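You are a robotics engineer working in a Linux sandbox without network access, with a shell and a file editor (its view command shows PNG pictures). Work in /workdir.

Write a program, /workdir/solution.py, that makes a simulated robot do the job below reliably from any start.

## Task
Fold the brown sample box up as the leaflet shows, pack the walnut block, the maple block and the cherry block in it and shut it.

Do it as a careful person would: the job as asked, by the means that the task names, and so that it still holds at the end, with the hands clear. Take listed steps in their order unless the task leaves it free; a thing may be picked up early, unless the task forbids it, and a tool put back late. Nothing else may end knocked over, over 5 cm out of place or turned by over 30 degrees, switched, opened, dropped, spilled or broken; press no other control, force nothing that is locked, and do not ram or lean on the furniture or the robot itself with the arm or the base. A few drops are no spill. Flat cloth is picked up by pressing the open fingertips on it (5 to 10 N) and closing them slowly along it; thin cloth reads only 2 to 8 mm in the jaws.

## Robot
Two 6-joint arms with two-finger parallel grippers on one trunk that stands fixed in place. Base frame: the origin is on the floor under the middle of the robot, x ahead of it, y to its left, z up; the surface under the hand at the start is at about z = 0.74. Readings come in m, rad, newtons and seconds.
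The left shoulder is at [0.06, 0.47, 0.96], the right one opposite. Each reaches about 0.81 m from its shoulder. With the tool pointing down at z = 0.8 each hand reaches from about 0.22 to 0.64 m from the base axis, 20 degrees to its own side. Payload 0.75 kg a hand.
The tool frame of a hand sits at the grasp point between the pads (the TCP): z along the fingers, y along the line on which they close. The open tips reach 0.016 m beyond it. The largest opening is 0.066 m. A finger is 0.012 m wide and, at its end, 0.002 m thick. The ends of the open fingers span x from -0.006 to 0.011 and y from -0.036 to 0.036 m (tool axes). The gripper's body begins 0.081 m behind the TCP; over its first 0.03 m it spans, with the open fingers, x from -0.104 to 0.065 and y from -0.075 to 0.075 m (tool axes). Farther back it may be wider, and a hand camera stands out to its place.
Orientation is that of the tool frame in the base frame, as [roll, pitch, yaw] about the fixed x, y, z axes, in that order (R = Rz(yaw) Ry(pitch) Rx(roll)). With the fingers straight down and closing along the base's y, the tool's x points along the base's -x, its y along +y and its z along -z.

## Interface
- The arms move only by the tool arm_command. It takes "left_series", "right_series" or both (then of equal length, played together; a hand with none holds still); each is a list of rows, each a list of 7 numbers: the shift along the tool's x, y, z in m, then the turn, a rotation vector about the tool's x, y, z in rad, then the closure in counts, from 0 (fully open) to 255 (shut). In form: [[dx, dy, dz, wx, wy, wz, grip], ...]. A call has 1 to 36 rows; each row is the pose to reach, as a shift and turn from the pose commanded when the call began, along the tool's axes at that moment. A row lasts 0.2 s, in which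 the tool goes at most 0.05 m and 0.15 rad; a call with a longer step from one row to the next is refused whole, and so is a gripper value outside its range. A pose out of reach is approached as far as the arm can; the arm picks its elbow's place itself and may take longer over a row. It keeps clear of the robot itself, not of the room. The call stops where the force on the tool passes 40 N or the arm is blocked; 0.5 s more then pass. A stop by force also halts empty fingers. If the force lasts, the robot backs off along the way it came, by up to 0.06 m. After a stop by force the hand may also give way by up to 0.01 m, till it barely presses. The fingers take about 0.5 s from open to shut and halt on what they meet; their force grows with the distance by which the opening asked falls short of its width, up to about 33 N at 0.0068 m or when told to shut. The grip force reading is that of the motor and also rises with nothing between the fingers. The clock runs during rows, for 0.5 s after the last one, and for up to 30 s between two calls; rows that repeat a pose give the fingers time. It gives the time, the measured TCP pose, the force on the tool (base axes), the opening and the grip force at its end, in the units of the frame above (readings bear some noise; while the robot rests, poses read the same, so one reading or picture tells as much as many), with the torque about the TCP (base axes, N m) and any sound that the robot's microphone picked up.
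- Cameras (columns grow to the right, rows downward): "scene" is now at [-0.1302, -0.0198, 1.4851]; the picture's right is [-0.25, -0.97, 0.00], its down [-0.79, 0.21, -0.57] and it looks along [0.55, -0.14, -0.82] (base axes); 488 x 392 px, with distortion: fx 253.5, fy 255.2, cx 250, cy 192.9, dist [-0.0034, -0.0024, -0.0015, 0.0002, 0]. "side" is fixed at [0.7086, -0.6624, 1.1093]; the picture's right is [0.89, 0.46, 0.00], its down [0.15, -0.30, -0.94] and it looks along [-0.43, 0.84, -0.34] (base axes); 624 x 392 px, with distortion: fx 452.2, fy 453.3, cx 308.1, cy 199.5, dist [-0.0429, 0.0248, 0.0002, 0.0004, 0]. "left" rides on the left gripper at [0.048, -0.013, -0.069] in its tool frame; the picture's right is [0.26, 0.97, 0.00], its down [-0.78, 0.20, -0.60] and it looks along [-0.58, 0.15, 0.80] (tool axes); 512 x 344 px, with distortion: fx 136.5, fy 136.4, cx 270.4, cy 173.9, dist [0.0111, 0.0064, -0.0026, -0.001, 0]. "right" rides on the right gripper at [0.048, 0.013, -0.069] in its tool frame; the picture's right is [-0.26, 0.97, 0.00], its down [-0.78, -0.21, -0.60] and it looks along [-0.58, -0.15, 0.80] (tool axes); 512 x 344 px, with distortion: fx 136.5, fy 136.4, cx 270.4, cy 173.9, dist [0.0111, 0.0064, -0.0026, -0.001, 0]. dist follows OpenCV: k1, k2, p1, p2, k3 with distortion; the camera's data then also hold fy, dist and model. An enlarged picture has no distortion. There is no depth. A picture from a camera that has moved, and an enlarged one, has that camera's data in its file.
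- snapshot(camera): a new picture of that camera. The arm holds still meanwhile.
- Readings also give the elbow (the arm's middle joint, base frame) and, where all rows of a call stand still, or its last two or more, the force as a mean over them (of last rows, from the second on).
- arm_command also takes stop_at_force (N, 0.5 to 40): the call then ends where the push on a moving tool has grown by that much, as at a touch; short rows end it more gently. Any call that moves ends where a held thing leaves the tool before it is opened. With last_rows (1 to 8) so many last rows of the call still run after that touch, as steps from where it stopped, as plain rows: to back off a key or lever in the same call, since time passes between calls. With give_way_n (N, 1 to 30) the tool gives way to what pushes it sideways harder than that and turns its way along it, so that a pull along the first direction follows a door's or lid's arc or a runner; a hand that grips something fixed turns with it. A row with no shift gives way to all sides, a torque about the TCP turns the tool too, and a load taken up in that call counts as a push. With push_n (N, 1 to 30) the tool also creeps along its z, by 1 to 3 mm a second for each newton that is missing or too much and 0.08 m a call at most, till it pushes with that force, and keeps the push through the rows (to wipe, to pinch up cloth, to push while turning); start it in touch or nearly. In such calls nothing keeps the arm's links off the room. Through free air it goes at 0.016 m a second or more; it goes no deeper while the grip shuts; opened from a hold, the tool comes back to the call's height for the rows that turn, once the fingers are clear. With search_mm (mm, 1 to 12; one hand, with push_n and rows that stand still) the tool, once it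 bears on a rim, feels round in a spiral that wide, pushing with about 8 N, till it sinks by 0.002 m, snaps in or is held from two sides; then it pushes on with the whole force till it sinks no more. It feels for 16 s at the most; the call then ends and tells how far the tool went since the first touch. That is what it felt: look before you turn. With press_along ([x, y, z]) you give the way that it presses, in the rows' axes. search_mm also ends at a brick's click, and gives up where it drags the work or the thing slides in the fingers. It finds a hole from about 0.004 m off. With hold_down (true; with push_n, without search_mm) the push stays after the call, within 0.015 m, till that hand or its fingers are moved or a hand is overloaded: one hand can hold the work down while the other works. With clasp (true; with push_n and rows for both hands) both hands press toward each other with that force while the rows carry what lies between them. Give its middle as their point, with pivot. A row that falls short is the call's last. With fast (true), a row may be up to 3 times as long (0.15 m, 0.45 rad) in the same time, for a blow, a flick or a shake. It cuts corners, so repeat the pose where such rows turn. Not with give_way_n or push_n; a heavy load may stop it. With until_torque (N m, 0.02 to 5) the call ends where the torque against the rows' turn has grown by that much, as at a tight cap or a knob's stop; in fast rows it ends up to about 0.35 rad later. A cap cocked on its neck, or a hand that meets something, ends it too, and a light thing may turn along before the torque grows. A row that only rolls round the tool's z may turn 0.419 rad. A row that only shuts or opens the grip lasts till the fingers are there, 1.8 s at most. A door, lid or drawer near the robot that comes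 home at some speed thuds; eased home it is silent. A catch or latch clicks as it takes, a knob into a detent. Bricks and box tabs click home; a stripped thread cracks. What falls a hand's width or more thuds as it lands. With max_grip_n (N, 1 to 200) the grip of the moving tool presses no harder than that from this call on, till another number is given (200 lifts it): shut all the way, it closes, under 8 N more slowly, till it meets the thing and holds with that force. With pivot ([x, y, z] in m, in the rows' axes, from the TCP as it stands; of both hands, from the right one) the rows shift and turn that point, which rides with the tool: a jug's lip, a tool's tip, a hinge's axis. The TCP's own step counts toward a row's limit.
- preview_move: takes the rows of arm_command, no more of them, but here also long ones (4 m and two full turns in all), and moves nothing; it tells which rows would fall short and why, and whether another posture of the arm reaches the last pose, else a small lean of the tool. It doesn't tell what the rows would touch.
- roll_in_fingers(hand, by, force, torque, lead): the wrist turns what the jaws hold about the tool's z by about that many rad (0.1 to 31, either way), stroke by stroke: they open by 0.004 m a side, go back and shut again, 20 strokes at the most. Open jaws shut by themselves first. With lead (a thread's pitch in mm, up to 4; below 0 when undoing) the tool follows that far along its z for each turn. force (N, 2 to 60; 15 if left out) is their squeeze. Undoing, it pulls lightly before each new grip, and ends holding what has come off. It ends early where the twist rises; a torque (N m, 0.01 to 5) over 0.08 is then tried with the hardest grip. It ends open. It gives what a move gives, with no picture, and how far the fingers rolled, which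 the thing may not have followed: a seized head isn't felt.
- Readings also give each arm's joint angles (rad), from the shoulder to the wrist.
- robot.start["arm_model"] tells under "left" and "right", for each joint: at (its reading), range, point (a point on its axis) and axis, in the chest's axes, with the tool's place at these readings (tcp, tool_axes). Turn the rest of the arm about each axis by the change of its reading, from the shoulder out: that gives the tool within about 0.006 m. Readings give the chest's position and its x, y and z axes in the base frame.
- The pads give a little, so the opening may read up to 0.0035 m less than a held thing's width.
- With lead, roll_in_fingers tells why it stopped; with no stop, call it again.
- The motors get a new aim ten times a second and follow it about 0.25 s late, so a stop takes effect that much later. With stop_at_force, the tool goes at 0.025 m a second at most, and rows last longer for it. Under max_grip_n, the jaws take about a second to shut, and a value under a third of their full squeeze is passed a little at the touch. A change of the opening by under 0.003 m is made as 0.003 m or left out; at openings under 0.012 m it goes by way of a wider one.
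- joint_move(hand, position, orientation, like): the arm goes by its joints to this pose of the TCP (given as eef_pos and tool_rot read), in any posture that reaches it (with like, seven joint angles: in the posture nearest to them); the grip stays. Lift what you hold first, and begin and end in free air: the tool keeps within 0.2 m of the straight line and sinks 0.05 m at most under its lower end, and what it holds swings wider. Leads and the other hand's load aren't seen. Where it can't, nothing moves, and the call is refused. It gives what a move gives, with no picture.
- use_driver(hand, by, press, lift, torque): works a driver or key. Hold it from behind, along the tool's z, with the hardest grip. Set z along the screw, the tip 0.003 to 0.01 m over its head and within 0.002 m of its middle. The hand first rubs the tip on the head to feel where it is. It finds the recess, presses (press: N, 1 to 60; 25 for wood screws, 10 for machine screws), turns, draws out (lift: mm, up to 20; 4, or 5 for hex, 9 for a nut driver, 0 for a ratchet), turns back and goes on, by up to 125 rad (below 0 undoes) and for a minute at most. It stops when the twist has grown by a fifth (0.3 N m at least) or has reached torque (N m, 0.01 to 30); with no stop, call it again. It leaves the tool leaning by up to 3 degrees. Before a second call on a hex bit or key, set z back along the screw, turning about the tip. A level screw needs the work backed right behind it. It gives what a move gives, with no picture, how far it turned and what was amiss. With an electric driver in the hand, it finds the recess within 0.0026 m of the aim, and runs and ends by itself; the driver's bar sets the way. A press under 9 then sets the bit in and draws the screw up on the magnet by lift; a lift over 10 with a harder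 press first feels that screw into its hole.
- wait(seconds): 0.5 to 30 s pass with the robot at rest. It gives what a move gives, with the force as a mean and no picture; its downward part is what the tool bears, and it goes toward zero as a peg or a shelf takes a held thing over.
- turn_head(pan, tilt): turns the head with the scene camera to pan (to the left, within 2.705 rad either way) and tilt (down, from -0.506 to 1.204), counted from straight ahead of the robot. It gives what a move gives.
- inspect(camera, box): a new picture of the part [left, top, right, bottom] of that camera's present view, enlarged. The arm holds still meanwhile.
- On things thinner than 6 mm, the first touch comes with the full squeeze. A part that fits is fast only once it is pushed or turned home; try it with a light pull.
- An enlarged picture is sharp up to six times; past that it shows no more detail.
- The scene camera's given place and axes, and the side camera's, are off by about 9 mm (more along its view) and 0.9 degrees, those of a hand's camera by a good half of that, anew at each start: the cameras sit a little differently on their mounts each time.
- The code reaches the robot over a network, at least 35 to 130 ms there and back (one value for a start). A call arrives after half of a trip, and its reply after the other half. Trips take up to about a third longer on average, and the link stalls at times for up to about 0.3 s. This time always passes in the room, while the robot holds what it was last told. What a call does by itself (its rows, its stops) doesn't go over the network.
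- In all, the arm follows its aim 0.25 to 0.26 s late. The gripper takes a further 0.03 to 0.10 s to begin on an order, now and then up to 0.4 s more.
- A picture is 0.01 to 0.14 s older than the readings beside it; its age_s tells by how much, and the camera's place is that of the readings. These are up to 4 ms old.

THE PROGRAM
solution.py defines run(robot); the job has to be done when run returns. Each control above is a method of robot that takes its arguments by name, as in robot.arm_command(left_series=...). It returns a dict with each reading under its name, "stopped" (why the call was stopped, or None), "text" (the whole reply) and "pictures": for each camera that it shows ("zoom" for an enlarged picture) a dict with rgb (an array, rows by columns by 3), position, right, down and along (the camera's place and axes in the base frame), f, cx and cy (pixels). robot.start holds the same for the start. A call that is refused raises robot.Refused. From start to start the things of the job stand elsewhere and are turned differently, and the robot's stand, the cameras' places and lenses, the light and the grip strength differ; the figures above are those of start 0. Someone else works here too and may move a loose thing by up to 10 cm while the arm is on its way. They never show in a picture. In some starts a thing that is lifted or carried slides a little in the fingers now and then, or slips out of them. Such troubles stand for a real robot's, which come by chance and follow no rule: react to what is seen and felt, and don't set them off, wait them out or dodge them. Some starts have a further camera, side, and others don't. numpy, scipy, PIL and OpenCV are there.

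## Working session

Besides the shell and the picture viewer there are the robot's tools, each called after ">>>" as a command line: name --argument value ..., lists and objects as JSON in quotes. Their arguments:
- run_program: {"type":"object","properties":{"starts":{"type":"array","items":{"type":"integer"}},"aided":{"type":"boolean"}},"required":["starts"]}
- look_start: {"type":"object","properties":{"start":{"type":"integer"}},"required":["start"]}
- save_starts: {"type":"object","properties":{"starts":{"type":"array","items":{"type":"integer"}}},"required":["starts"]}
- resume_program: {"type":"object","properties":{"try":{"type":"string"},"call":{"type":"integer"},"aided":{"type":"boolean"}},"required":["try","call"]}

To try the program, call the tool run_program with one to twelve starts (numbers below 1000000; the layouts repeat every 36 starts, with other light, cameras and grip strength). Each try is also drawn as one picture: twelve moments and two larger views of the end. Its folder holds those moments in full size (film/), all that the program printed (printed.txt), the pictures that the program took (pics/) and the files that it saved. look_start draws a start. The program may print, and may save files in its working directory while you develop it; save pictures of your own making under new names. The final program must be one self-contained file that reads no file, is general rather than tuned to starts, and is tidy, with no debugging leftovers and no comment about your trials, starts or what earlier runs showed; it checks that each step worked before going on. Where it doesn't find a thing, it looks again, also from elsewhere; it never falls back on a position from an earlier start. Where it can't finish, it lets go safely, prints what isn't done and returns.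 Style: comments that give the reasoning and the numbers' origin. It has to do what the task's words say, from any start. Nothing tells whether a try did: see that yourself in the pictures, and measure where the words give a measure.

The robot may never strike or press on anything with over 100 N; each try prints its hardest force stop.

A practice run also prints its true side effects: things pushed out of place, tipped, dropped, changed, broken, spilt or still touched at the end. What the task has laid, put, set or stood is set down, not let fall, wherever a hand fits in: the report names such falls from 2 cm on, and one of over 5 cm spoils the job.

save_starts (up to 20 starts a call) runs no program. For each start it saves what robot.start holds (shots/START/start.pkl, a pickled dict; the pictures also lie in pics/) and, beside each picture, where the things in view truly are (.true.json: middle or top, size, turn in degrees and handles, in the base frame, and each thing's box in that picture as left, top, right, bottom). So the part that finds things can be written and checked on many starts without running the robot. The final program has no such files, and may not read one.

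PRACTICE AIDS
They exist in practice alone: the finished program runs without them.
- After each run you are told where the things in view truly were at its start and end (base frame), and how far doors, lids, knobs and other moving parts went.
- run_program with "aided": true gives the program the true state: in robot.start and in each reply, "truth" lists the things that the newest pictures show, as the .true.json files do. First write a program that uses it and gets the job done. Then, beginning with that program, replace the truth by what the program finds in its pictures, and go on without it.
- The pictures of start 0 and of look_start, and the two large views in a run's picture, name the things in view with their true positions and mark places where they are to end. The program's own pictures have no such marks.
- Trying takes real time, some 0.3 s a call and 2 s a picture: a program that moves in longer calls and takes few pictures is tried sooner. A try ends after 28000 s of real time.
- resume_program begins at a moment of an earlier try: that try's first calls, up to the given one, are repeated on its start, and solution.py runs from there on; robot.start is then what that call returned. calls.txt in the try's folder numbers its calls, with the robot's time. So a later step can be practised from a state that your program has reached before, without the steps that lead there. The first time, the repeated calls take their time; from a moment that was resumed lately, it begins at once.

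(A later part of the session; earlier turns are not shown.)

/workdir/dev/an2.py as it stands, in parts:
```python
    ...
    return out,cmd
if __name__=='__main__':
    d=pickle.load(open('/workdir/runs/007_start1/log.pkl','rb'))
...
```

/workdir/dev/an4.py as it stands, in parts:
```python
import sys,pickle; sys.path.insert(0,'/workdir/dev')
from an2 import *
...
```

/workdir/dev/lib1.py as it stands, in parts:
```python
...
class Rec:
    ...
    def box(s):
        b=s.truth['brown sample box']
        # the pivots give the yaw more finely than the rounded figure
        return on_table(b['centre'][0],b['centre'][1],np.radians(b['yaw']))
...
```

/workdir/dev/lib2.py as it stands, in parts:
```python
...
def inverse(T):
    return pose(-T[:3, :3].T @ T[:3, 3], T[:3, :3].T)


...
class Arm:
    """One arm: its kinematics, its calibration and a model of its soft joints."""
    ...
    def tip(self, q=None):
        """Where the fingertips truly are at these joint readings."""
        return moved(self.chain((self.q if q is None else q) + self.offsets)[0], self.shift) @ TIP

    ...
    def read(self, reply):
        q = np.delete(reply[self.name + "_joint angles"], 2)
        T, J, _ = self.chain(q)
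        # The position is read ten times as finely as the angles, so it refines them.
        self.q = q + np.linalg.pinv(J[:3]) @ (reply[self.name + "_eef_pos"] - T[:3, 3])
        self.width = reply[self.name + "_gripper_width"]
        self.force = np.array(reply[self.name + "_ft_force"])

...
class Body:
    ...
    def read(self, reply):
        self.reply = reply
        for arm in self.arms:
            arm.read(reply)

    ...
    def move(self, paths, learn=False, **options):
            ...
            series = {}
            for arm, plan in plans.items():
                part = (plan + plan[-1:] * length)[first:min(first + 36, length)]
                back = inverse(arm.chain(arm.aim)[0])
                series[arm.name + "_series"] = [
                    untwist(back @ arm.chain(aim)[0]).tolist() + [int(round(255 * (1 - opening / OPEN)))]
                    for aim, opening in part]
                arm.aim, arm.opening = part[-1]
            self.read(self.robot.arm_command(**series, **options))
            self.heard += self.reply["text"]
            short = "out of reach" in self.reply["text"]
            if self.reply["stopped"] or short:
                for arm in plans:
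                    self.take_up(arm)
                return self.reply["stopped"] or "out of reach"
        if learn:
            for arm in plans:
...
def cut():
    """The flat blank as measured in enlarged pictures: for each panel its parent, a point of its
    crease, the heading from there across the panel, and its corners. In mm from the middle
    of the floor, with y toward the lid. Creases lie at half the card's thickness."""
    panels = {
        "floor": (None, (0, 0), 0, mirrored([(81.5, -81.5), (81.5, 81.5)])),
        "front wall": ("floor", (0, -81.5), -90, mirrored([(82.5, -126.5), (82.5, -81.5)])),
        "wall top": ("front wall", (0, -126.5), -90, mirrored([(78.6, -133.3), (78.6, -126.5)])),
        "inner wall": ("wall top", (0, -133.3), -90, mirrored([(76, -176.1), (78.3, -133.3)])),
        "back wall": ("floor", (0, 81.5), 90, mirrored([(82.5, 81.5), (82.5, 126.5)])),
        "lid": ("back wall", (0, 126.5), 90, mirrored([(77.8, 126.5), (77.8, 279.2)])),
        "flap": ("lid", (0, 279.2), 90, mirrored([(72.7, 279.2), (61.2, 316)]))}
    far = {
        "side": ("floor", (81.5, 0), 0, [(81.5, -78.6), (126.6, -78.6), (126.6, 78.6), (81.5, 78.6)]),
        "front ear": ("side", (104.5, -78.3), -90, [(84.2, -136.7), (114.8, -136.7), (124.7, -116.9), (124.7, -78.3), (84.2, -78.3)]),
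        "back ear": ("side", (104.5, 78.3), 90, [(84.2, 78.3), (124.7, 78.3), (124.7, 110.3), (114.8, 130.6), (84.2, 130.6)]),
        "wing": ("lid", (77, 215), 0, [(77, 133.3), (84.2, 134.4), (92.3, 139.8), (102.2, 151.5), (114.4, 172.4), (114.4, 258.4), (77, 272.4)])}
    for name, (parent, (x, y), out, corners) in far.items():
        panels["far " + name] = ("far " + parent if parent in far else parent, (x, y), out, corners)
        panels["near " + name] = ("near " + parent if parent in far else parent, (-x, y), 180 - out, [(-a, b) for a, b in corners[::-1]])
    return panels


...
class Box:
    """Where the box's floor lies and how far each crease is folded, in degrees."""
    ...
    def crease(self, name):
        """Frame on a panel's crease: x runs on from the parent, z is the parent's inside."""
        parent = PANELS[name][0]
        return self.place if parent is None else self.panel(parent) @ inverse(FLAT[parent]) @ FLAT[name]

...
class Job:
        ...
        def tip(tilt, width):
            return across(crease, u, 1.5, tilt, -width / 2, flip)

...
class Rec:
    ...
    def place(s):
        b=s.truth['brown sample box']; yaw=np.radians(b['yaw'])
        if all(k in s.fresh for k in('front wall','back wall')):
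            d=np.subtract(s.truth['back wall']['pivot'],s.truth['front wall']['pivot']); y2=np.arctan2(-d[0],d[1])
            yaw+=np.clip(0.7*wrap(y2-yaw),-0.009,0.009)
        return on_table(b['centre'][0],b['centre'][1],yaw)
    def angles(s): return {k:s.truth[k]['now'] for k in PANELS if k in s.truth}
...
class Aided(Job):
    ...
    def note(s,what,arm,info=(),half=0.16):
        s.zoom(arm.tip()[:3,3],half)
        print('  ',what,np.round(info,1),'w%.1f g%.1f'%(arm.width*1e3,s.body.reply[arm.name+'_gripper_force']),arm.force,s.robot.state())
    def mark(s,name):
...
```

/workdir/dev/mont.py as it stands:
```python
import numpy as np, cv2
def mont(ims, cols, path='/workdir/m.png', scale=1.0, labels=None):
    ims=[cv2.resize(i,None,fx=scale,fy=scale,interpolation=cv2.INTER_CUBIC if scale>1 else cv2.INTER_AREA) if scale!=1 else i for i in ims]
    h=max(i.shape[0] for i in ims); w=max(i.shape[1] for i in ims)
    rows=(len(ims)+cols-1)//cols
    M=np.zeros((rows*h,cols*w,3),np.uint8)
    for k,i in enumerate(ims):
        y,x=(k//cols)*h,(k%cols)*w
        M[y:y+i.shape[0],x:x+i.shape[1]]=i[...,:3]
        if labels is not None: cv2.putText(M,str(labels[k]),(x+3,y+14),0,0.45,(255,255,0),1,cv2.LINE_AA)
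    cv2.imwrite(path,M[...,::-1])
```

>>> run_program --starts '[1,5,9]' --aided true

```text
start 1: the program ran to its end; ended at 307 s after 165 calls; force stops 0; side effects: none; picture: runs/025_start1/film.png
truly, at the start (base frame, m): brown sample box middle [0.334, -0.082, 0.741], turned 2.0 degrees; walnut block middle [0.494, 0.182, 0.749], turned 78.0 degrees; brown sample box inside top [0.334, -0.081, 0.743], turned 2.0 degrees; maple block middle [0.54, -0.078, 0.749], turned 50.0 degrees; cherry block middle [0.526, -0.229, 0.749], turned 152.0 degrees; brown sample box back wall middle [0.33, 0.022, 0.741], turned to -0.0 degrees (shut 90.0, open 0.0); brown sample box lid middle [0.327, 0.121, 0.741], turned to 0.0 degrees (shut 90.0, open 0.0); brown sample box right back ear middle [0.434, 0.025, 0.741], turned to 0.0 degrees (shut 90.0, open 0.0); brown sample box right lid wing middle [0.421, 0.127, 0.741], turned to 0.0 degrees (shut 90.0, open 0.0); brown sample box left lid wing middle [0.233, 0.121, 0.741], turned to 0.0 degrees (shut 90.0, open 0.0); brown sample box left back ear middle [0.226, 0.018, 0.741], turned to 0.0 degrees (shut 90.0, open 0.0); brown sample box lid flap middle [0.324, 0.215, 0.741], turned to 0.0 degrees (shut 90.0, open 0.0); brown sample box right side middle [0.438, -0.079, 0.741], turned to 0.0 degrees (shut 90.0, open 0.0); brown sample box left side middle [0.23, -0.086, 0.741], turned to 0.0 degrees (shut 90.0, open 0.0); brown sample box front wall middle [0.337, -0.187, 0.741], turned to -0.0 degrees (shut 90.0, open 0.0); brown sample box wall top middle [0.338, -0.212, 0.741], turned to -0.0 degrees (shut 90.0, open 0.0)
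truly, at the end (base frame, m): brown sample box middle [0.224, 0.018, 0.742], turned -15.0 degrees; walnut block middle [0.522, 0.311, 0.749], turned -179.0 degrees; brown sample box inside top [0.225, 0.02, 0.743], turned -15.0 degrees; maple block middle [0.501, -0.35, 0.749], turned 0.0 degrees; cherry block middle [0.521, -0.272, 0.749], turned -180.0 degrees; brown sample box right front ear middle [0.286, -0.109, 0.761], turned to 0.0 degrees (shut 90.0, open 0.0); brown sample box wall top middle [0.191, -0.108, 0.742], turned to -0.0 degrees (shut 90.0, open 0.0); brown sample box inner wall middle [0.185, -0.133, 0.742], turned to -0.0 degrees (shut 90.0, open 0.0); brown sample box front wall middle [0.198, -0.083, 0.742], turned to 0.1 degrees (shut 90.0, open 0.0); brown sample box right side middle [0.314, -0.005, 0.761], turned to 60.9 degrees (shut 90.0, open 0.0); brown sample box left front ear middle [0.096, -0.059, 0.742], turned to -0.0 degrees (shut 90.0, open 0.0); brown sample box right back ear middle [0.34, 0.095, 0.761], turned to 0.0 degrees (shut 90.0, open 0.0); brown sample box left side middle [0.123, 0.045, 0.742], turned to 0.3 degrees (shut 90.0, open 0.0); brown sample box lid flap middle [0.3, 0.306, 0.742], turned to 0.0 degrees (shut 90.0, open 0.0); brown sample box back wall middle [0.251, 0.119, 0.742], turned to -0.0 degrees (shut 90.0, open 0.0); brown sample box lid middle [0.276, 0.215, 0.741], turned to 0.0 degrees (shut 90.0, open 0.0)
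truly, parts that move: brown sample box back wall turns from 90 (shut) to 0 (open) degrees: -0 at the start, -0 to -0 on the way, -0 at the end; brown sample box lid turns from 90 (shut) to 0 (open) degrees: 0 at the start, 0 to 0 on the way, 0 at the end; brown sample box right back ear turns from 90 (shut) to 0 (open) degrees: 0 at the start, 0 to 0 on the way, 0 at the end; brown sample box right lid wing turns from 90 (shut) to 0 (open) degrees: 0 at the start, 0 to 0.1 on the way, 0.1 at the end; brown sample box left lid wing turns from 90 (shut) to 0 (open) degrees: 0 at the start, 0 to 0 on the way, 0 at the end; brown sample box left back ear turns from 90 (shut) to 0 (open) degrees: 0 at the start, 0 to 0.1 on the way, 0 at the end; brown sample box lid flap turns from 90 (shut) to 0 (open) degrees: 0 at the start, 0 to 0 on the way, 0 at the end; brown sample box right side turns from 90 (shut) to 0 (open) degrees: 0 at the start, 0 to 118.7 on the way, 60.9 at the end
, 0.749, 0), ('cherry', 0.53, -0.272, 0.749, -180)]
MARK clear_table 73 t 117
== place_blank
    look 74 [0.334, -0.082] y2 t0 
    look 80 [0.359, -0.023] y1 t0 
MARK place_blank 80 t 131
== fold_sides
   lifted [40.  27.7 58.2] w51.7 g0.1 [12.4 16.8  9. ] [0.356, -0.024] y0 t0 fs=13
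    look 88 [0.354, -0.024] y0 t0 fs=13
   lifted [57.4 29.8 54.9] w51.1 g2.9 [11.5 13.2  9.1] [0.353, -0.023] y0 t0 fs=57
    look 96 [0.351, -0.022] y0 t0 fs=26
   lifted [73.6 29.8 50.4] w47.1 g3.5 [ 9.7 15.4  7.6] [0.352, -0.022] y0 t0 fs=78
    look 104 [0.348, -0.021] y-1 t0 fs=38
   lifted [61.5 11.8 54.3] w49.0 g0.2 [13.  15.3  8.8] [0.349, -0.021] y-1 t0 fs=67
   folded [119.5  30.   22.6] w29.7 g14.1 [11.   4.8 13.7] [0.326, -0.018] y-3 t0 fs=64
    look 114 [0.322, -0.016] y-4 t0 fs=36
   lifted [64.  14.4 53.4] w48.5 g0.6 [10.6 14.  10.2] [0.323, -0.015] y-3 t0 fs=70
   folded [120.   30.   21.6] w35.2 g15.6 [14.4 12.3 20.8] [0.303, -0.012] y-6 t0 fs=60
    look 124 [0.296, -0.008] y-5 t0 fs=40
   lifted [56.3  6.9 56.2] w51.1 g1.0 [ 9.6 13.4 10.4] [0.297, -0.008] y-5 t0 fs=64
   folded [118.3  30.   24.7] w36.6 g15.7 [ 8.5 -3.3 28.3] [0.277, -0.003] y-8 t0 fs=59
    look 134 [0.271, -0.001] y-7 t0 fs=41
   lifted [56.7  6.8 56.2] w51.7 g1.2 [ 8.  13.6 10.7] [0.272, 0.0] y-7 t0 fs=61
   folded [118.7  30.   24.6] w34.5 g16.0 [ 9.7  5.8 28.9] [0.256, 0.005] y-10 t0 fs=64
    look 144 [0.247, 0.011] y-10 t0 fs=41
   lifted [56.7  6.8 56.2] w52.2 g0.2 [11.8 15.7  7.5] [0.248, 0.012] y-10 t0 fs=60
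   folded [118.7  30.   24.6] w21.4 g0.0 [ 0.8  1.9 26.1] [0.247, 0.012] y-10 t0 fs=119
    look 154 [0.231, 0.021] y-13 t0 fs=61
   lifted [60.9 -2.  60.2] w56.6 g0.8 [ 9.  11.9 11.1] [0.231, 0.021] y-12 t0 fs=61
  ! 159 fold_sides ["right hand out of reach, approached as far as the arm can: row 21 (row 21: the arm would meet the robot's body; short by 0.002 m and 0.07 rad)"]
   folded [158.9  30.   17.8] w61.2 g0.0 [ 0.6  0.8 24.7] [0.231, 0.021] y-13 t0 fs=79
    look 165 [0.224, 0.018] y-15 t0 fs=61
Traceback (most recent call last):
  File "solution.py", line 980, in play
    getattr(job,step)() if isinstance(step,str) else step(job)
    ~~~~~~~~~~~~~~~~~^^
  File "solution.py", line 850, in fold_sides
    self.fold(name, self.right, -35, 84, 166)
    ~~~~~~~~~^^^^^^^^^^^^^^^^^^^^^^^^^^^^^^^^
  File "solution.py", line 846, in fold
    raise Trouble(f"the {name} does not stay up")
<run_path>.Trouble: the far side does not stay up
MARK end 165 t 307
real s 339 calls 165

start 5: the program ran to its end; ended at 322 s after 164 calls; force stops 0; side effects: none; picture: runs/025_start5/film.png
truly, at the start (base frame, m): brown sample box middle [0.329, 0.026, 0.741], turned 23.0 degrees; walnut block middle [0.564, 0.159, 0.749], turned -75.0 degrees; brown sample box inside top [0.328, 0.028, 0.743], turned 23.0 degrees; maple block middle [0.552, 0.032, 0.749], turned -17.0 degrees; cherry block middle [0.608, -0.079, 0.749], turned -91.0 degrees; brown sample box left front ear middle [0.276, -0.113, 0.741], turned to -0.0 degrees (shut 90.0, open 0.0); brown sample box inner wall middle [0.391, -0.117, 0.741], turned to 0.0 degrees (shut 90.0, open 0.0); brown sample box wall top middle [0.381, -0.093, 0.741], turned to -0.0 degrees (shut 90.0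, open 0.0); brown sample box front wall middle [0.371, -0.069, 0.741], turned to -0.0 degrees (shut 90.0, open 0.0); brown sample box left side middle [0.234, -0.015, 0.741], turned to 0.0 degrees (shut 90.0, open 0.0); brown sample box right front ear middle [0.467, -0.03, 0.741], turned to -0.0 degrees (shut 90.0, open 0.0); brown sample box back wall middle [0.288, 0.122, 0.741], turned to -0.0 degrees (shut 90.0, open 0.0); brown sample box left back ear middle [0.193, 0.08, 0.741], turned to 0.0 degrees (shut 90.0, open 0.0); brown sample box lid middle [0.248, 0.213, 0.741], turned to -0.0 degrees (shut 90.0, open 0.0); brown sample box left lid wing middle [0.161, 0.178, 0.741], turned to 0.0 degrees (shut 90.0, open 0.0); brown sample box right side middle [0.425, 0.068, 0.741], turned to 0.0 degrees (shut 90.0, open 0.0)
truly, at the end (base frame, m): brown sample box middle [0.348, -0.016, 0.742], turned -1.0 degrees; walnut block middle [0.531, 0.316, 0.749], turned 2.0 degrees; brown sample box inside top [0.348, -0.014, 0.743], turned -1.0 degrees; maple block middle [0.509, 0.398, 0.749], turned 1.0 degrees; cherry block middle [0.529, -0.215, 0.749], turned -179.0 degrees; brown sample box right front ear middle [0.451, -0.124, 0.742], turned to 0.0 degrees (shut 90.0, open 0.0); brown sample box wall top middle [0.346, -0.146, 0.742], turned to -0.0 degrees (shut 90.0, open 0.0); brown sample box inner wall middle [0.346, -0.171, 0.742], turned to -0.0 degrees (shut 90.0, open 0.0); brown sample box front wall middle [0.347, -0.12, 0.742], turned to 0.0 degrees (shut 90.0, open 0.0); brown sample box right side middle [0.452, -0.017, 0.742], turned to 0.0 degrees (shut 90.0, open 0.0); brown sample box left front ear middle [0.243, -0.121, 0.742], turned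 to 0.0 degrees (shut 90.0, open 0.0); brown sample box right back ear middle [0.454, 0.087, 0.742], turned to 0.1 degrees (shut 90.0, open 0.0); brown sample box left side middle [0.244, -0.014, 0.742], turned to 0.0 degrees (shut 90.0, open 0.0); brown sample box back wall middle [0.35, 0.089, 0.742], turned to 0.0 degrees (shut 90.0, open 0.0); brown sample box lid flap middle [0.352, 0.282, 0.742], turned to 0.0 degrees (shut 90.0, open 0.0); brown sample box left back ear middle [0.246, 0.09, 0.742], turned to 0.0 degrees (shut 90.0, open 0.0)
truly, parts that move: brown sample box left front ear turns from 90 (shut) to 0 (open) degrees: -0 at the start, -0 to -0 on the way, 0 at the end; brown sample box inner wall turns from 90 (shut) to 0 (open) degrees: 0 at the start, 0 to 0 on the way, -0 at the end; brown sample box wall top turns from 90 (shut) to 0 (open) degrees: -0 at the start, -0 to -0 on the way, -0 at the end; brown sample box front wall turns from 90 (shut) to 0 (open) degrees: -0 at the start, -0 to 0.1 on the way, 0 at the end; brown sample box left side turns from 90 (shut) to 0 (open) degrees: 0 at the start, 0 to 0 on the way, 0 at the end; brown sample box right front ear turns from 90 (shut) to 0 (open) degrees: -0 at the start, -0 to -0 on the way, 0 at the end; brown sample box back wall turns from 90 (shut) to 0 (open) degrees: -0 at the start, -0 to -0 on the way, 0 at the end; brown sample box left back ear turns from 90 (shut) to 0 (open) degrees: 0 at the start, 0 to 0 on the way, 0 at the end
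== begin
cal 15 chi max 1.1 moved [0. 0.]
G [-0.893 -2.458  0.     0.     0.    -4.615]
leaflet [ 0.67  -0.241  0.194]
    look 42 [0.329, 0.026] y23 t0 
MARK begin 42 t 61
== clear_table
    blocks [('walnut', 0.564, 0.154, 0.749, -75), ('maple', 0.551, 0.027, 0.749, -17), ('cherry', 0.607, -0.084, 0.749, -91)]
    blocks [('walnut', 0.532, 0.311, 0.749, 2), ('maple', 0.551, 0.027, 0.749, -17), ('cherry', 0.607, -0.084, 0.749, -91)]
    blocks [('walnut', 0.532, 0.311, 0.749, 2), ('maple', 0.51, 0.393, 0.749, 1), ('cherry', 0.607, -0.084, 0.749, -91)]
    blocks [('walnut', 0.532, 0.311, 0.749, 2), ('maple', 0.51, 0.393, 0.749, 1), ('cherry', 0.567, -0.111, 0.749, -90)]
    blocks [('walnut', 0.532, 0.311, 0.749, 2), ('maple', 0.51, 0.393, 0.749, 1), ('cherry', 0.527, -0.22, 0.749, -179)]
MARK clear_table 79 t 133
== place_blank
    look 80 [0.329, 0.026] y23 t0 
    look 86 [0.371, -0.012] y8 t0 
    look 92 [0.37, -0.016] y3 t0 
MARK place_blank 92 t 163
== fold_sides
   lifted [40.  27.7 58.2] w54.0 g0.1 [11.9 14.4  8.7] [0.369, -0.017] y3 t0 
    look 100 [0.368, -0.016] y3 t0 
   lifted [40.1 27.7 58.2] w54.5 g0.2 [11.8 15.   9. ] [0.367, -0.017] y3 t0 
    look 108 [0.366, -0.016] y3 t0 
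   lifted [40.  27.7 58.2] w52.8 g0.0 [12.2 14.7  7.4] [0.363, -0.017] y2 t0 
    look 116 [0.362, -0.016] y2 t0 
   lifted [40.5 27.7 58.1] w53.8 g0.0 [10.6 13.5  7.9] [0.362, -0.016] y2 t0 
    look 124 [0.36, -0.017] y1 t0 
   lifted [40.  27.7 58.2] w52.3 g0.1 [10.6 14.6  8.2] [0.359, -0.017] y1 t0 
    look 132 [0.358, -0.017] y1 t0 
   lifted [40.  27.7 58.2] w53.8 g0.0 [10.6 14.5  7.8] [0.357, -0.017] y1 t0 
    look 140 [0.356, -0.017] y1 t0 
   lifted [40.  27.7 58.2] w52.3 g0.1 [10.2 15.2  7.7] [0.356, -0.017] y0 t0 
    look 148 [0.354, -0.016] y0 t0 
   lifted [40.  27.7 58.2] w52.1 g0.1 [10.9 14.1  7.5] [0.353, -0.016] y0 t0 
    look 156 [0.352, -0.016] y0 t0 
   lifted [40.  27.7 58.2] w52.8 g0.1 [4.9 4.7 7.9] [0.35, -0.016] y-1 t0 
    look 164 [0.348, -0.016] y-1 t0 
Traceback (most recent call last):
  File "solution.py", line 980, in play
    getattr(job,step)() if isinstance(step,str) else step(job)
    ~~~~~~~~~~~~~~~~~^^
  File "solution.py", line 850, in fold_sides
    self.fold(name, self.right, -35, 84, 166)
    ~~~~~~~~~^^^^^^^^^^^^^^^^^^^^^^^^^^^^^^^^
  File "solution.py", line 846, in fold
    raise Trouble(f"the {name} does not stay up")
<run_path>.Trouble: the far side does not stay up
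MARK end 164 t 322
real s 327 calls 164

start 9: the program ran to its end; ended at 320 s after 171 calls; force stops 0; side effects: none; picture: runs/025_start9/film.png
truly, at the start (base frame, m): brown sample box middle [0.314, 0.177, 0.741], turned 17.0 degrees; walnut block middle [0.529, 0.312, 0.749], turned 109.0 degrees; brown sample box inside top [0.314, 0.178, 0.743], turned 17.0 degrees; maple block middle [0.514, 0.168, 0.749], turned -90.0 degrees; cherry block middle [0.512, -0.017, 0.749], turned 89.0 degrees; brown sample box right back ear middle [0.384, 0.306, 0.741], turned to 0.0 degrees (shut 90.0, open 0.0); brown sample box right lid wing middle [0.345, 0.401, 0.741], turned to 0.0 degrees (shut 90.0, open 0.0); brown sample box back wall middle [0.284, 0.276, 0.741], turned to -0.0 degrees (shut 90.0, open 0.0); brown sample box inner wall middle [0.359, 0.028, 0.741], turned to 0.0 degrees (shut 90.0, open 0.0); brown sample box wall top middle [0.352, 0.052, 0.741], turned to -0.0 degrees (shut 90.0, open 0.0); brown sample box lid middle [0.256, 0.371, 0.741], turned to 0.0 degrees (shut 90.0, open 0.0); brown sample box right side middle [0.414, 0.207, 0.741], turned to 0.0 degrees (shut 90.0, open 0.0); brown sample box front wall middle [0.344, 0.077, 0.741], turned to -0.0 degrees (shut 90.0, open 0.0); brown sample box left front ear middle [0.245, 0.044, 0.741], turned to -0.0 degrees (shut 90.0, open 0.0); brown sample box right front ear middle [0.444, 0.104, 0.741], turned to -0.0 degrees (shut 90.0, open 0.0); brown sample box lid flap middle [0.228, 0.462, 0.741], turned to 0.0 degrees (shut 90.0, open 0.0)
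truly, at the end (base frame, m): brown sample box middle [0.266, 0.005, 0.742], turned -8.0 degrees; walnut block middle [0.507, 0.501, 0.749], turned -180.0 degrees; brown sample box inside top [0.266, 0.006, 0.743], turned -8.0 degrees; maple block middle [0.506, 0.422, 0.749], turned 0.0 degrees; cherry block middle [0.525, -0.215, 0.749], turned 1.0 degrees; brown sample box right front ear middle [0.348, -0.115, 0.756], turned to -0.0 degrees (shut 90.0, open 0.0); brown sample box wall top middle [0.247, -0.124, 0.742], turned to -0.0 degrees (shut 90.0, open 0.0); brown sample box inner wall middle [0.243, -0.149, 0.742], turned to 0.0 degrees (shut 90.0, open 0.0); brown sample box front wall middle [0.251, -0.098, 0.742], turned to 0.0 degrees (shut 90.0, open 0.0); brown sample box right side middle [0.364, -0.01, 0.756], turned to 38.8 degrees (shut 90.0, open 0.0); brown sample box left front ear middle [0.147, -0.086, 0.742], turned to -0.0 degrees (shut 90.0, open 0.0); brown sample box right back ear middle [0.379, 0.093, 0.756], turned to 0.0 degrees (shut 90.0, open 0.0); brown sample box lid flap middle [0.309, 0.299, 0.742], turned to 0.0 degrees (shut 90.0, open 0.0); brown sample box left side middle [0.163, 0.02, 0.742], turned to 0.1 degrees (shut 90.0, open 0.0); brown sample box back wall middle [0.281, 0.108, 0.741], turned to -0.0 degrees (shut 90.0, open 0.0); brown sample box lid middle [0.295, 0.206, 0.741], turned to 0.0 degrees (shut 90.0, open 0.0)
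truly, parts that move: brown sample box right back ear turns from 90 (shut) to 0 (open) degrees: 0 at the start, 0 to 0 on the way, 0 at the end; brown sample box right lid wing turns from 90 (shut) to 0 (open) degrees: 0 at the start, 0 to 0.1 on the way, 0.1 at the end; brown sample box back wall turns from 90 (shut) to 0 (open) degrees: -0 at the start, -0 to 0.1 on the way, -0 at the end; brown sample box inner wall turns from 90 (shut) to 0 (open) degrees: 0 at the start, 0 to 0 on the way, 0 at the end; brown sample box wall top turns from 90 (shut) to 0 (open) degrees: -0 at the start, -0 to -0 on the way, -0 at the end; brown sample box lid turns from 90 (shut) to 0 (open) degrees: 0 at the start, 0 to 0 on the way, 0 at the end; brown sample box right side turns from 90 (shut) to 0 (open) degrees: 0 at the start, 0 to 77.8 on the way, 38.8 at the end; brown sample box front wall turns from 90 (shut) to 0 (open) degrees: -0 at the start, -0 to 0.1 on the way, 0 at the end
 [('walnut', 0.532, 0.312, 0.749, 109), ('maple', 0.509, 0.422, 0.749, 0), ('cherry', 0.516, -0.017, 0.749, 89)]
    blocks [('walnut', 0.532, 0.312, 0.749, 109), ('maple', 0.509, 0.422, 0.749, 0), ('cherry', 0.529, -0.215, 0.749, 1)]
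    blocks [('walnut', 0.487, 0.326, 0.749, 109), ('maple', 0.509, 0.422, 0.749, 0), ('cherry', 0.529, -0.215, 0.749, 1)]
    blocks [('walnut', 0.51, 0.501, 0.749, -180), ('maple', 0.509, 0.422, 0.749, 0), ('cherry', 0.529, -0.215, 0.749, 1)]
MARK clear_table 79 t 124
== place_blank
    look 80 [0.314, 0.177] y17 t0 
    look 87 [0.37, 0.002] y5 t0 
    look 93 [0.366, -0.018] y1 t0 
MARK place_blank 93 t 156
== fold_sides
   lifted [40.  27.7 58.2] w54.8 g0.0 [10.7 12.6  9.2] [0.364, -0.017] y1 t0 
    look 101 [0.364, -0.017] y1 t0 
   lifted [40.  27.7 58.2] w52.9 g0.0 [ 9.5 12.2 10.3] [0.363, -0.017] y1 t0 
    look 109 [0.361, -0.017] y0 t0 
   lifted [40.1 27.7 58.2] w54.4 g0.2 [11.5 14.5  9.4] [0.359, -0.017] y0 t0 
    look 117 [0.357, -0.017] y0 t0 
   lifted [40.6 27.7 58.1] w56.5 g4.9 [11.8 13.2 10.4] [0.356, -0.017] y0 t0 fs=41
    look 125 [0.354, -0.017] y-1 t0 fs=16
   lifted [59.5 29.5 54.4] w51.2 g0.5 [ 8.7  9.7 10.5] [0.352, -0.017] y-1 t0 fs=57
    look 133 [0.35, -0.016] y-1 t0 fs=26
   lifted [73.7 29.8 50.3] w46.2 g1.8 [10.3 11.6 11.5] [0.346, -0.016] y-2 t0 fs=68
    look 141 [0.339, -0.015] y-3 t0 fs=31
   lifted [75.2 25.3 49.6] w44.4 g0.1 [10.4 13.5  8.8] [0.339, -0.015] y-3 t0 fs=78
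   folded [119.2  30.   20.6] w25.0 g13.6 [ 9.1  4.8 16.6] [0.322, -0.012] y-5 t0 fs=72
    look 151 [0.313, -0.008] y-5 t0 fs=39
   lifted [58.6  9.3 55.3] w51.2 g0.8 [10.3 12.3 10. ] [0.314, -0.008] y-5 t0 fs=61
   folded [118.6  30.   23.8] w35.2 g15.8 [ 5.2 -8.3 26.3] [0.295, -0.004] y-7 t0 fs=60
    look 161 [0.289, -0.003] y-7 t0 fs=39
   lifted [58.7  9.3 55.3] w51.0 g1.3 [ 7.4 10.5 11.1] [0.29, -0.003] y-7 t0 fs=63
   folded [118.7  30.   23.7] w35.4 g17.7 [ 8.4 -2.9 27.8] [0.273, 0.002] y-9 t0 fs=61
    look 171 [0.266, 0.005] y-8 t0 fs=39
Traceback (most recent call last):
  File "solution.py", line 980, in play
    getattr(job,step)() if isinstance(step,str) else step(job)
    ~~~~~~~~~~~~~~~~~^^
  File "solution.py", line 850, in fold_sides
    self.fold(name, self.right, -35, 84, 166)
    ~~~~~~~~~^^^^^^^^^^^^^^^^^^^^^^^^^^^^^^^^
  File "solution.py", line 846, in fold
    raise Trouble(f"the {name} does not stay up")
<run_path>.Trouble: the far side does not stay up
MARK end 171 t 320
real s 347 calls 171
```

```bash
cd /workdir; cat > dev/lg.py <<'EOF'
import sys,pickle
sys.path.insert(0,'/workdir/dev')
from lib2 import *
from mont import mont
def load(run):
    log=pickle.load(open(f'/workdir/runs/{run}/log.pkl','rb')); marks=pickle.load(open(f'/workdir/runs/{run}/marks.pkl','rb'))
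    arms=[Arm('left'),Arm('right')]
    for a,c in zip(arms,marks['end']['arms']): a.__dict__.update(c)
    return log,marks,arms
def pic(e):
    k,p=list(e['r']['pictures'].items())[0]; return dict(p,rgb=cv2.imdecode(p['rgb'],1))
def pics(run,ns,cols=3,scale=1.0):
    log=load(run)[0]; es=[e for e in log if e['n'] in ns and e['r'].get('pictures')]
    mont([pic(e)['rgb'] for e in es],cols,labels=[e['n'] for e in es],scale=scale)
if __name__=='__main__':
    if sys.argv[1]=='p':
        ns=[int(x) for x in sys.argv[3:]] if '-' not in sys.argv[3] else range(int(sys.argv[3].split('-')[0]),int(sys.argv[3].split('-')[1])+1)
        pics(sys.argv[2],ns,int(os.environ.get('C',3)),float(os.environ.get('S',1)))
    else:
        run,k,name,lo,hi=sys.argv[1:6]; log,marks,arms=load(run); arm=arms['lr'.index(k)]; box=None
        for e in log:
            if e['extra'] and e['extra']['box']: box=Box(*e['extra']['box'])
            if int(lo)<=e['n']<=int(hi) and e['call']=='arm_command' and arm.name+'_series' in e['args']:
                arm.read(e['r']); T=inverse(box.crease(name))@arm.tip(); f=np.sign(T[0,1])
                t=[(T[:3,3]+s*f*T[:3,1]*arm.width/2)[[0,2]]*1e3 for s in(-1,1)]
                print(e['n'],len(e['args'][arm.name+'_series']),'in',t[0].round(1),'out',t[1].round(1),'w %.1f'%(arm.width*1e3),'cmd %.1f'%(66*(1-e['args'][arm.name+'_series'][-1][6]/255)),'g',e['r'][arm.name+'_gripper_force'],'F',arm.force,'M',e['r'][arm.name+'_torque'])
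EOF
python3 dev/lg.py 025_start5 r "far side" 93 108; python3 dev/lg.py 025_start9 r "far side" 118 151;  python3 dev/lg.py p 025_start9 97 121 129 145 147 157
```

```text
93 15 in [-21.6  48.1] out [44.1 45.7] w 66.0 cmd 66.0 g 0.1 F [-22.8 -21.1   0.8] M [0.22, -0.34, -0.06]
94 11 in [-22.3  -0. ] out [39.7 -2.3] w 62.2 cmd 61.1 g 3.2 F [16.9 15.1  8.6] M [-0.09, 0.43, 0.11]
95 24 in [-22.2   0.7] out [25.6 25.3] w 54.0 cmd 53.3 g 0.1 F [11.9 14.4  8.7] M [-0.4, 0.35, -0.23]
97 3 in [-18.3   0.9] out [39.9 31.1] w 65.5 cmd 66.0 g 0.0 F [-12.6 -15.3   7.5] M [0.25, -0.02, 0.17]
98 2 in [-15.3  28.5] out [42.9 59.2] w 65.8 cmd 66.0 g 0.0 F [-1.2 -0.2 -8.3] M [0.32, -0.19, 0.16]
99 3 in [-23.   88.8] out [ 35.4 119.1] w 65.8 cmd 66.0 g 0.0 F [12.1 13.3 -4.3] M [-0.28, 0.26, -0.17]
101 9 in [-19.1  46.7] out [46.7 44.6] w 65.8 cmd 66.0 g 0.1 F [-22.8 -21.8   0.8] M [0.22, -0.33, -0.02]
102 11 in [-18.8  -0.1] out [41.9 -2.3] w 60.7 cmd 61.1 g 0.2 F [13.2 11.8  8.9] M [-0.01, 0.31, 0.08]
103 24 in [-18.1   0.6] out [30.3 25.6] w 54.5 cmd 53.3 g 0.2 F [11.8 15.   9. ] M [-0.35, 0.31, -0.23]
105 3 in [-17.6   1. ] out [41.  31.3] w 66.0 cmd 66.0 g 0.1 F [-12.  -16.1   7.9] M [0.28, -0.03, 0.16]
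106 2 in [-15.7  29.6] out [42.6 60.5] w 66.0 cmd 66.0 g 0.1 F [ 2.1  1.9 -8.1] M [0.35, -0.19, 0.2]
107 3 in [-21.5  88.3] out [ 37.1 118.8] w 66.0 cmd 66.0 g 0.1 F [11.5 11.9 -3.9] M [-0.36, 0.17, -0.13]
118 8 in [-20.3  45.8] out [45.4 43.4] w 65.8 cmd 66.0 g 0.1 F [-19.9 -20.1   1.1] M [0.2, -0.38, 0.03]
119 11 in [-20.7   0.4] out [40.5 -2. ] w 61.3 cmd 61.1 g 1.3 F [ 2.8 -0.2 11.1] M [0.1, 0.42, 0.08]
120 24 in [-20.1   1. ] out [30.1 27. ] w 56.5 cmd 53.1 g 4.9 F [11.8 13.2 10.4] M [-0.32, 0.48, -0.21]
122 3 in [-17.6   1.4] out [40.9 31.9] w 66.0 cmd 66.0 g 0.0 F [-10.8 -15.3   4.4] M [0.38, -0.15, 0.24]
123 2 in [-15.9  29.9] out [42.5 60.6] w 66.0 cmd 66.0 g 0.0 F [-1.6 -0.8 -7.5] M [0.33, -0.16, 0.23]
124 3 in [-19.5  90.5] out [ 39.  121.1] w 66.0 cmd 66.0 g 0.1 F [10.1 13.4 -4.3] M [-0.35, 0.12, -0.21]
126 8 in [-20.7  57.8] out [45.3 55.2] w 66.0 cmd 66.0 g 0.1 F [-18.  -17.    0.3] M [0.2, -0.32, 0.03]
127 12 in [-20.8   0.3] out [40.6 -1.9] w 61.5 cmd 60.6 g 1.3 F [19.7 18.4  8.7] M [-0.28, 0.56, 0.15]
128 19 in [-19.6   1. ] out [25.2 25.8] w 51.2 cmd 49.4 g 0.5 F [ 8.7  9.7 10.5] M [-0.22, 0.5, -0.27]
130 4 in [-18.3   3.4] out [39.4 35.6] w 66.0 cmd 66.0 g 0.0 F [-10.  -13.8   3.8] M [0.33, -0.15, 0.25]
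131 3 in [-16.7  41.2] out [40.8 73.7] w 66.0 cmd 66.0 g 0.2 F [-1.5 -1.2 -8.6] M [0.34, -0.17, 0.25]
132 3 in [-16.8 100. ] out [ 40.7 132.4] w 66.0 cmd 66.0 g 0.0 F [ 9.7 11.8 -3.7] M [-0.36, 0.05, -0.17]
134 8 in [-24.8  65.6] out [41.1 63.5] w 66.0 cmd 66.0 g 0.1 F [-18.3 -18.9  -0.3] M [0.25, -0.35, 0.01]
135 12 in [-24.6   0.3] out [35.6 -2. ] w 60.3 cmd 60.3 g 0.0 F [17.8 15.9  9.2] M [-0.16, 0.75, 0.04]
136 16 in [-21.6   1.2] out [18.7 23.9] w 46.2 cmd 45.3 g 1.8 F [10.3 11.6 11.5] M [-0.23, 0.43, -0.28]
138 5 in [-20.7   1.3] out [36.8 33.6] w 66.0 cmd 66.0 g 0.2 F [ -8.3 -11.6   4.8] M [0.07, -0.02, -0.04]
139 4 in [-19.8  47.5] out [37.7 79.9] w 66.0 cmd 66.0 g 0.0 F [-1.  -0.9 -8.7] M [0.36, -0.17, 0.22]
140 3 in [-18.5 108.8] out [ 38.9 141.4] w 66.0 cmd 66.0 g 0.1 F [ 8.6 13.  -3.6] M [-0.31, 0.1, -0.21]
142 7 in [-36.7  67.8] out [29.3 65.7] w 66.0 cmd 66.0 g 0.1 F [-17.4 -16.8   0. ] M [0.25, -0.31, -0.04]
143 13 in [-34.1   0.4] out [25.8 -2. ] w 60.0 cmd 60.3 g 0.4 F [16.  14.5  7.2] M [-0.32, 0.6, 0.09]
144 15 in [-31.7   1. ] out [ 8.6 19.6] w 44.4 cmd 44.5 g 0.1 F [10.4 13.5  8.8] M [-0.21, 0.48, -0.34]
146 13 in [-15.3   9.2] out [ 6.2 21.9] w 25.0 cmd 18.6 g 13.6 F [ 9.1  4.8 16.6] M [0.19, 0.23, -0.16]
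148 13 in [-22.3   8.6] out [34.8 41.7] w 66.0 cmd 66.0 g 0.0 F [ -9.  -13.1   3.1] M [0.41, 0.08, 0.1]
149 4 in [-20.1  51.9] out [37.1 84.8] w 66.0 cmd 66.0 g 0.1 F [-0.3 -1.2 -8.1] M [0.32, -0.14, 0.26]
150 3 in [-17.6 109.4] out [ 39.6 142.3] w 66.0 cmd 66.0 g 0.0 F [ 8.7 12.  -3.6] M [-0.3, 0.19, -0.36]
```

View /workdir/m.png

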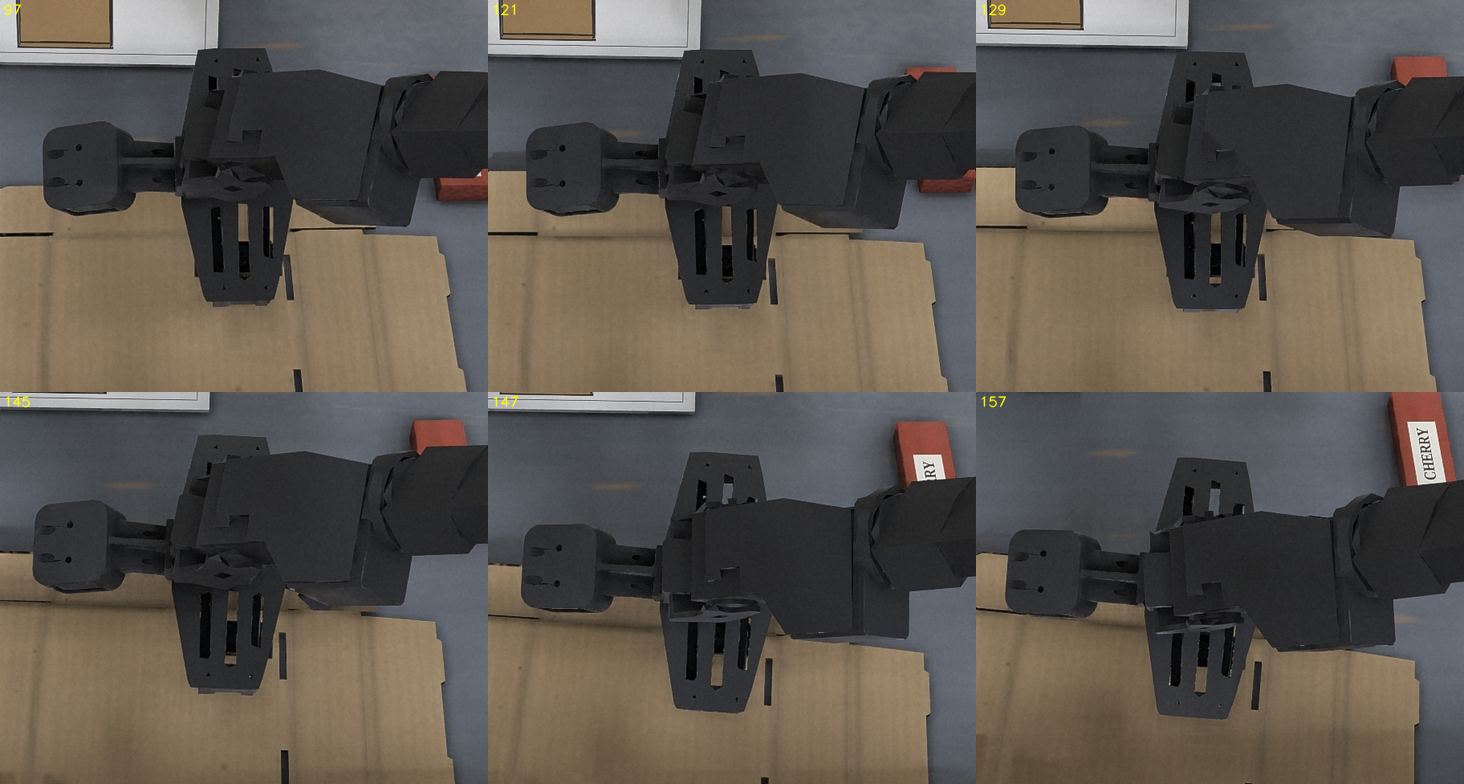

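```bash
cd /workdir; cat dev/an5.py; grep -l "pressed" runs/0[12]*/printed.txt; grep -h -A7 "^down" runs/019_start1/printed.txt runs/020_start1/printed.txt runs/021_start1/printed.txt runs/023_start1/printed.txt 2>/dev/null| cut -c1-170 | head -40
python3 - <<'EOF'
import re
p='/workdir/dev/lg.py'; s=open(p).read()
s=s.replace("if e['extra'] and e['extra']['box']: box=Box(*e['extra']['box'])","if e['extra'] and e['extra']['G'] is not None: box=true_box(e)")
s=s.replace("def pic(e):","""def true_box(e):
    r=object.__new__(Rec); r.truth=e['extra']['truth']; r.fresh=e['extra']['fresh']; return Box(e['extra']['G']@r.place(),r.angles())
def pic(e):""")
open(p,'w').write(s)
EOF
```

```text
import pickle,numpy as np,sys
exec(open('/workdir/src/a_core.py').read())
np.set_printoptions(precision=1,suppress=True,linewidth=170)
d=pickle.load(open('/workdir/runs/%s/log.pkl'%sys.argv[1],'rb')); lo,hi=int(sys.argv[2]),int(sys.argv[3])
arms=[Arm('left'),Arm('right')]; last={}
for e in d['log']:
    if e['call'] in('arm_command','wait') and lo<=e['n']<=hi:
        r=e['r']; s=''
        for a in arms:
            a.read(r); T,J,P=a.chain(a.q); Jw=np.cross(J[3:,:3].T,P[2]-P[[0,0,1]]); M=np.array(r[a.name+'_torque'])
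            dq=(a.q-last.get(a.name,a.q))*1e3; last[a.name]=a.q
            s+=' | %s F%s tq%s M%s dq%s'%(a.name[0],a.force.round(),Jw@a.force,((J[3:].T@M)[3:]*10).round().astype(int),dq[:5].clip(-99,99).round().astype(int))
        print(e['n'],s)
runs/018_start1/printed.txt
runs/020_start1/printed.txt
down 0.0476 [4.6 3.1 3.1] [52.   8.   3.4] [-14.5  -7.5   8.9] 0.1 [0.334, -0.082, 0.741] yaw 2 tilt 0 
grip 0.0 [20.5  5.6  1.8] [20.5  5.6  1.8] [13.2  9.  -4.1] 0.1 [0.335, -0.082, 0.742] yaw 2 tilt 0 
25 0.0 [19.5  2.7  9.1] [19.5  2.7  9.1] [12.6  9.6 -7.8] 0.1 [0.336, -0.084, 0.742] yaw 2 tilt 0 
50 0.0 [14.1  1.9 15.8] [14.1  1.9 15.8] [4.3 3.  5.2] 0.0 [0.336, -0.084, 0.742] yaw 2 tilt 0 
back 0.0 [18.5  3.5 13. ] [18.5  3.5 13. ] [-1.9 -0.4 -8.3] 0.0 [0.336, -0.084, 0.742] yaw 2 tilt 0 
off 0.0439 [-24.6  -1.6  32.2] [11.3  3.2 56.9] [ 5.1  5.3 -9.6] 0.1 [0.335, -0.084, 0.742] yaw 2 tilt 0 
real s 19 calls 16
--
down w 57.7 [-10.7   0.8   2.8] [46.9  0.8 -0.6] [-5.6 -4.3 16.3] 0.0 
closed w 51.3 [-6.7  0.9  2.4] [44.5  0.8 -0.5] [ 4.1  1.8 12.9] 7.2 
pressed w 51.3 [-6.6  0.8  2.5] [44.6  0.8 -0.4] [ 6.   3.  24.6] 7.3 
grip w 51.3 [-6.5  0.8  2.4] [44.7  0.8 -0.5] [-5.7 -6.8 24.7] 8.5 
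10 w 50.8 [-6.3  0.6  2.5] [44.2  0.5  7.9] [15.8 15.5  8.2] 8.6  yaw 2 tilt 0 sF=11
grip2 w 40.7 [-4.3  0.2  2.6] [36.2  0.2  6.8] [ 2.7  4.2 10. ] 0.4 
20 w 40.5 [-4.5  0.5  2.7] [34.6  0.5 13.2] [ 8.  11.3 10.6] 0.1  yaw 2 tilt 0 
30 w 39.8 [-4.2  0.4  3.1] [31.9  0.4 19.8] [ 8.5 13.   8.7] 0.0 
--
down w 50.4 [-7.5  1.6  3. ] [42.8  1.8 -0.1] [ 2.9 -0.7 15.9] 0.5 
closed w 42.6 [-3.3  1.6  2.7] [39.2  1.7  0.2] [-1.   3.6 15.4] 3.4 
pressed w 42.6 [-3.1  1.4  2.7] [39.4  1.5  0. ] [ 5.1 -2.5 30.5] 3.6 
grip w 42.6 [-3.1  1.4  2.7] [39.4  1.5  0. ] [ 2.1  1.3 27.5] 7.4 
10 w 41.9 [-3.3  1.3  3. ] [38.4  1.3  7.1] [-13.1  13.3  24.4] 7.0  yaw 1 tilt 0 flap=11
grip2 w 41.9 [-3.4  1.3  3. ] [38.3  1.3  7.1] [-12.1  13.5  24.2] 13.0 
20 w 41.4 [-3.7  1.3  3.3] [36.4  1.3 13.8] [-11.5  12.5  23.5] 12.2  yaw 1 tilt 0 flap=22
30 w 40.5 [-3.5  1.2  3.5] [33.5  1.3 19.9] [-12.3  15.5  26.5] 13.2 
--
down w 50.6 [-9.  -1.4  2.8] [41.5 -0.9 -0.2] [ 5.3 -5.1  9. ] 0.0 
closed w 42.1 [-5.1 -1.5  2.7] [36.9 -1.2  0.2] [ 3.  -3.1  6.6] 0.8 
pressed w 42.1 [-5.  -1.4  2.7] [37.  -1.2  0.1] [10.2 -8.9 21. ] 0.4 
grip w 41.9 [-5.  -1.4  2.7] [36.8 -1.1  0.1] [ 11.8 -10.8  21.5] 7.3 
10 w 41.4 [-5.5 -1.2  2.9] [35.7 -0.9  6.7] [ 14.9 -13.8   5.3] 7.5 yaw 0 tilt 0 wF=10 flap=19
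grip2 w 36.1 [-3.1 -0.5  2.9] [32.8 -0.2  6.3] [ 13.6 -12.5   5.2] 7.4 
20 w 33.1 [-3.  -0.5  3.2] [29.1 -0.2 11.4] [ 10.3 -10.1   7.9] 0.0  yaw 1 tilt 0 flap=19
30 w 32.9 [-3.2 -0.5  3.5] [26.9 -0.  16.7] [  8.8 -10.7   7.6] 0.0 
--
down w 49.7 [-8.9  1.9 53.8] [40.7  2.3 50.4] [ 2.7 -4.3  5.9] 0.0 
closed w 41.6 [-4.5  1.6 52.8] [37.   1.9 50. ] [ 1.4 -1.2  4.6] 0.1 
  ! 58  ["left hand out of reach, approached as far as the arm can: row 1 (row 1: the arm would meet the robot's body; short by 0.004 m and 0.0 rad)"]
pressed w 41.2 [-4.9 -1.1 37.8] [36.2 -1.1 34.9] [ 3.9 -4.9  7.8] 0.1 
grip w 33.1 [ 0.4 -3.4 34.6] [33.4 -3.2 32.4] [ 2.1 -1.9  5.1] 0.0 
```

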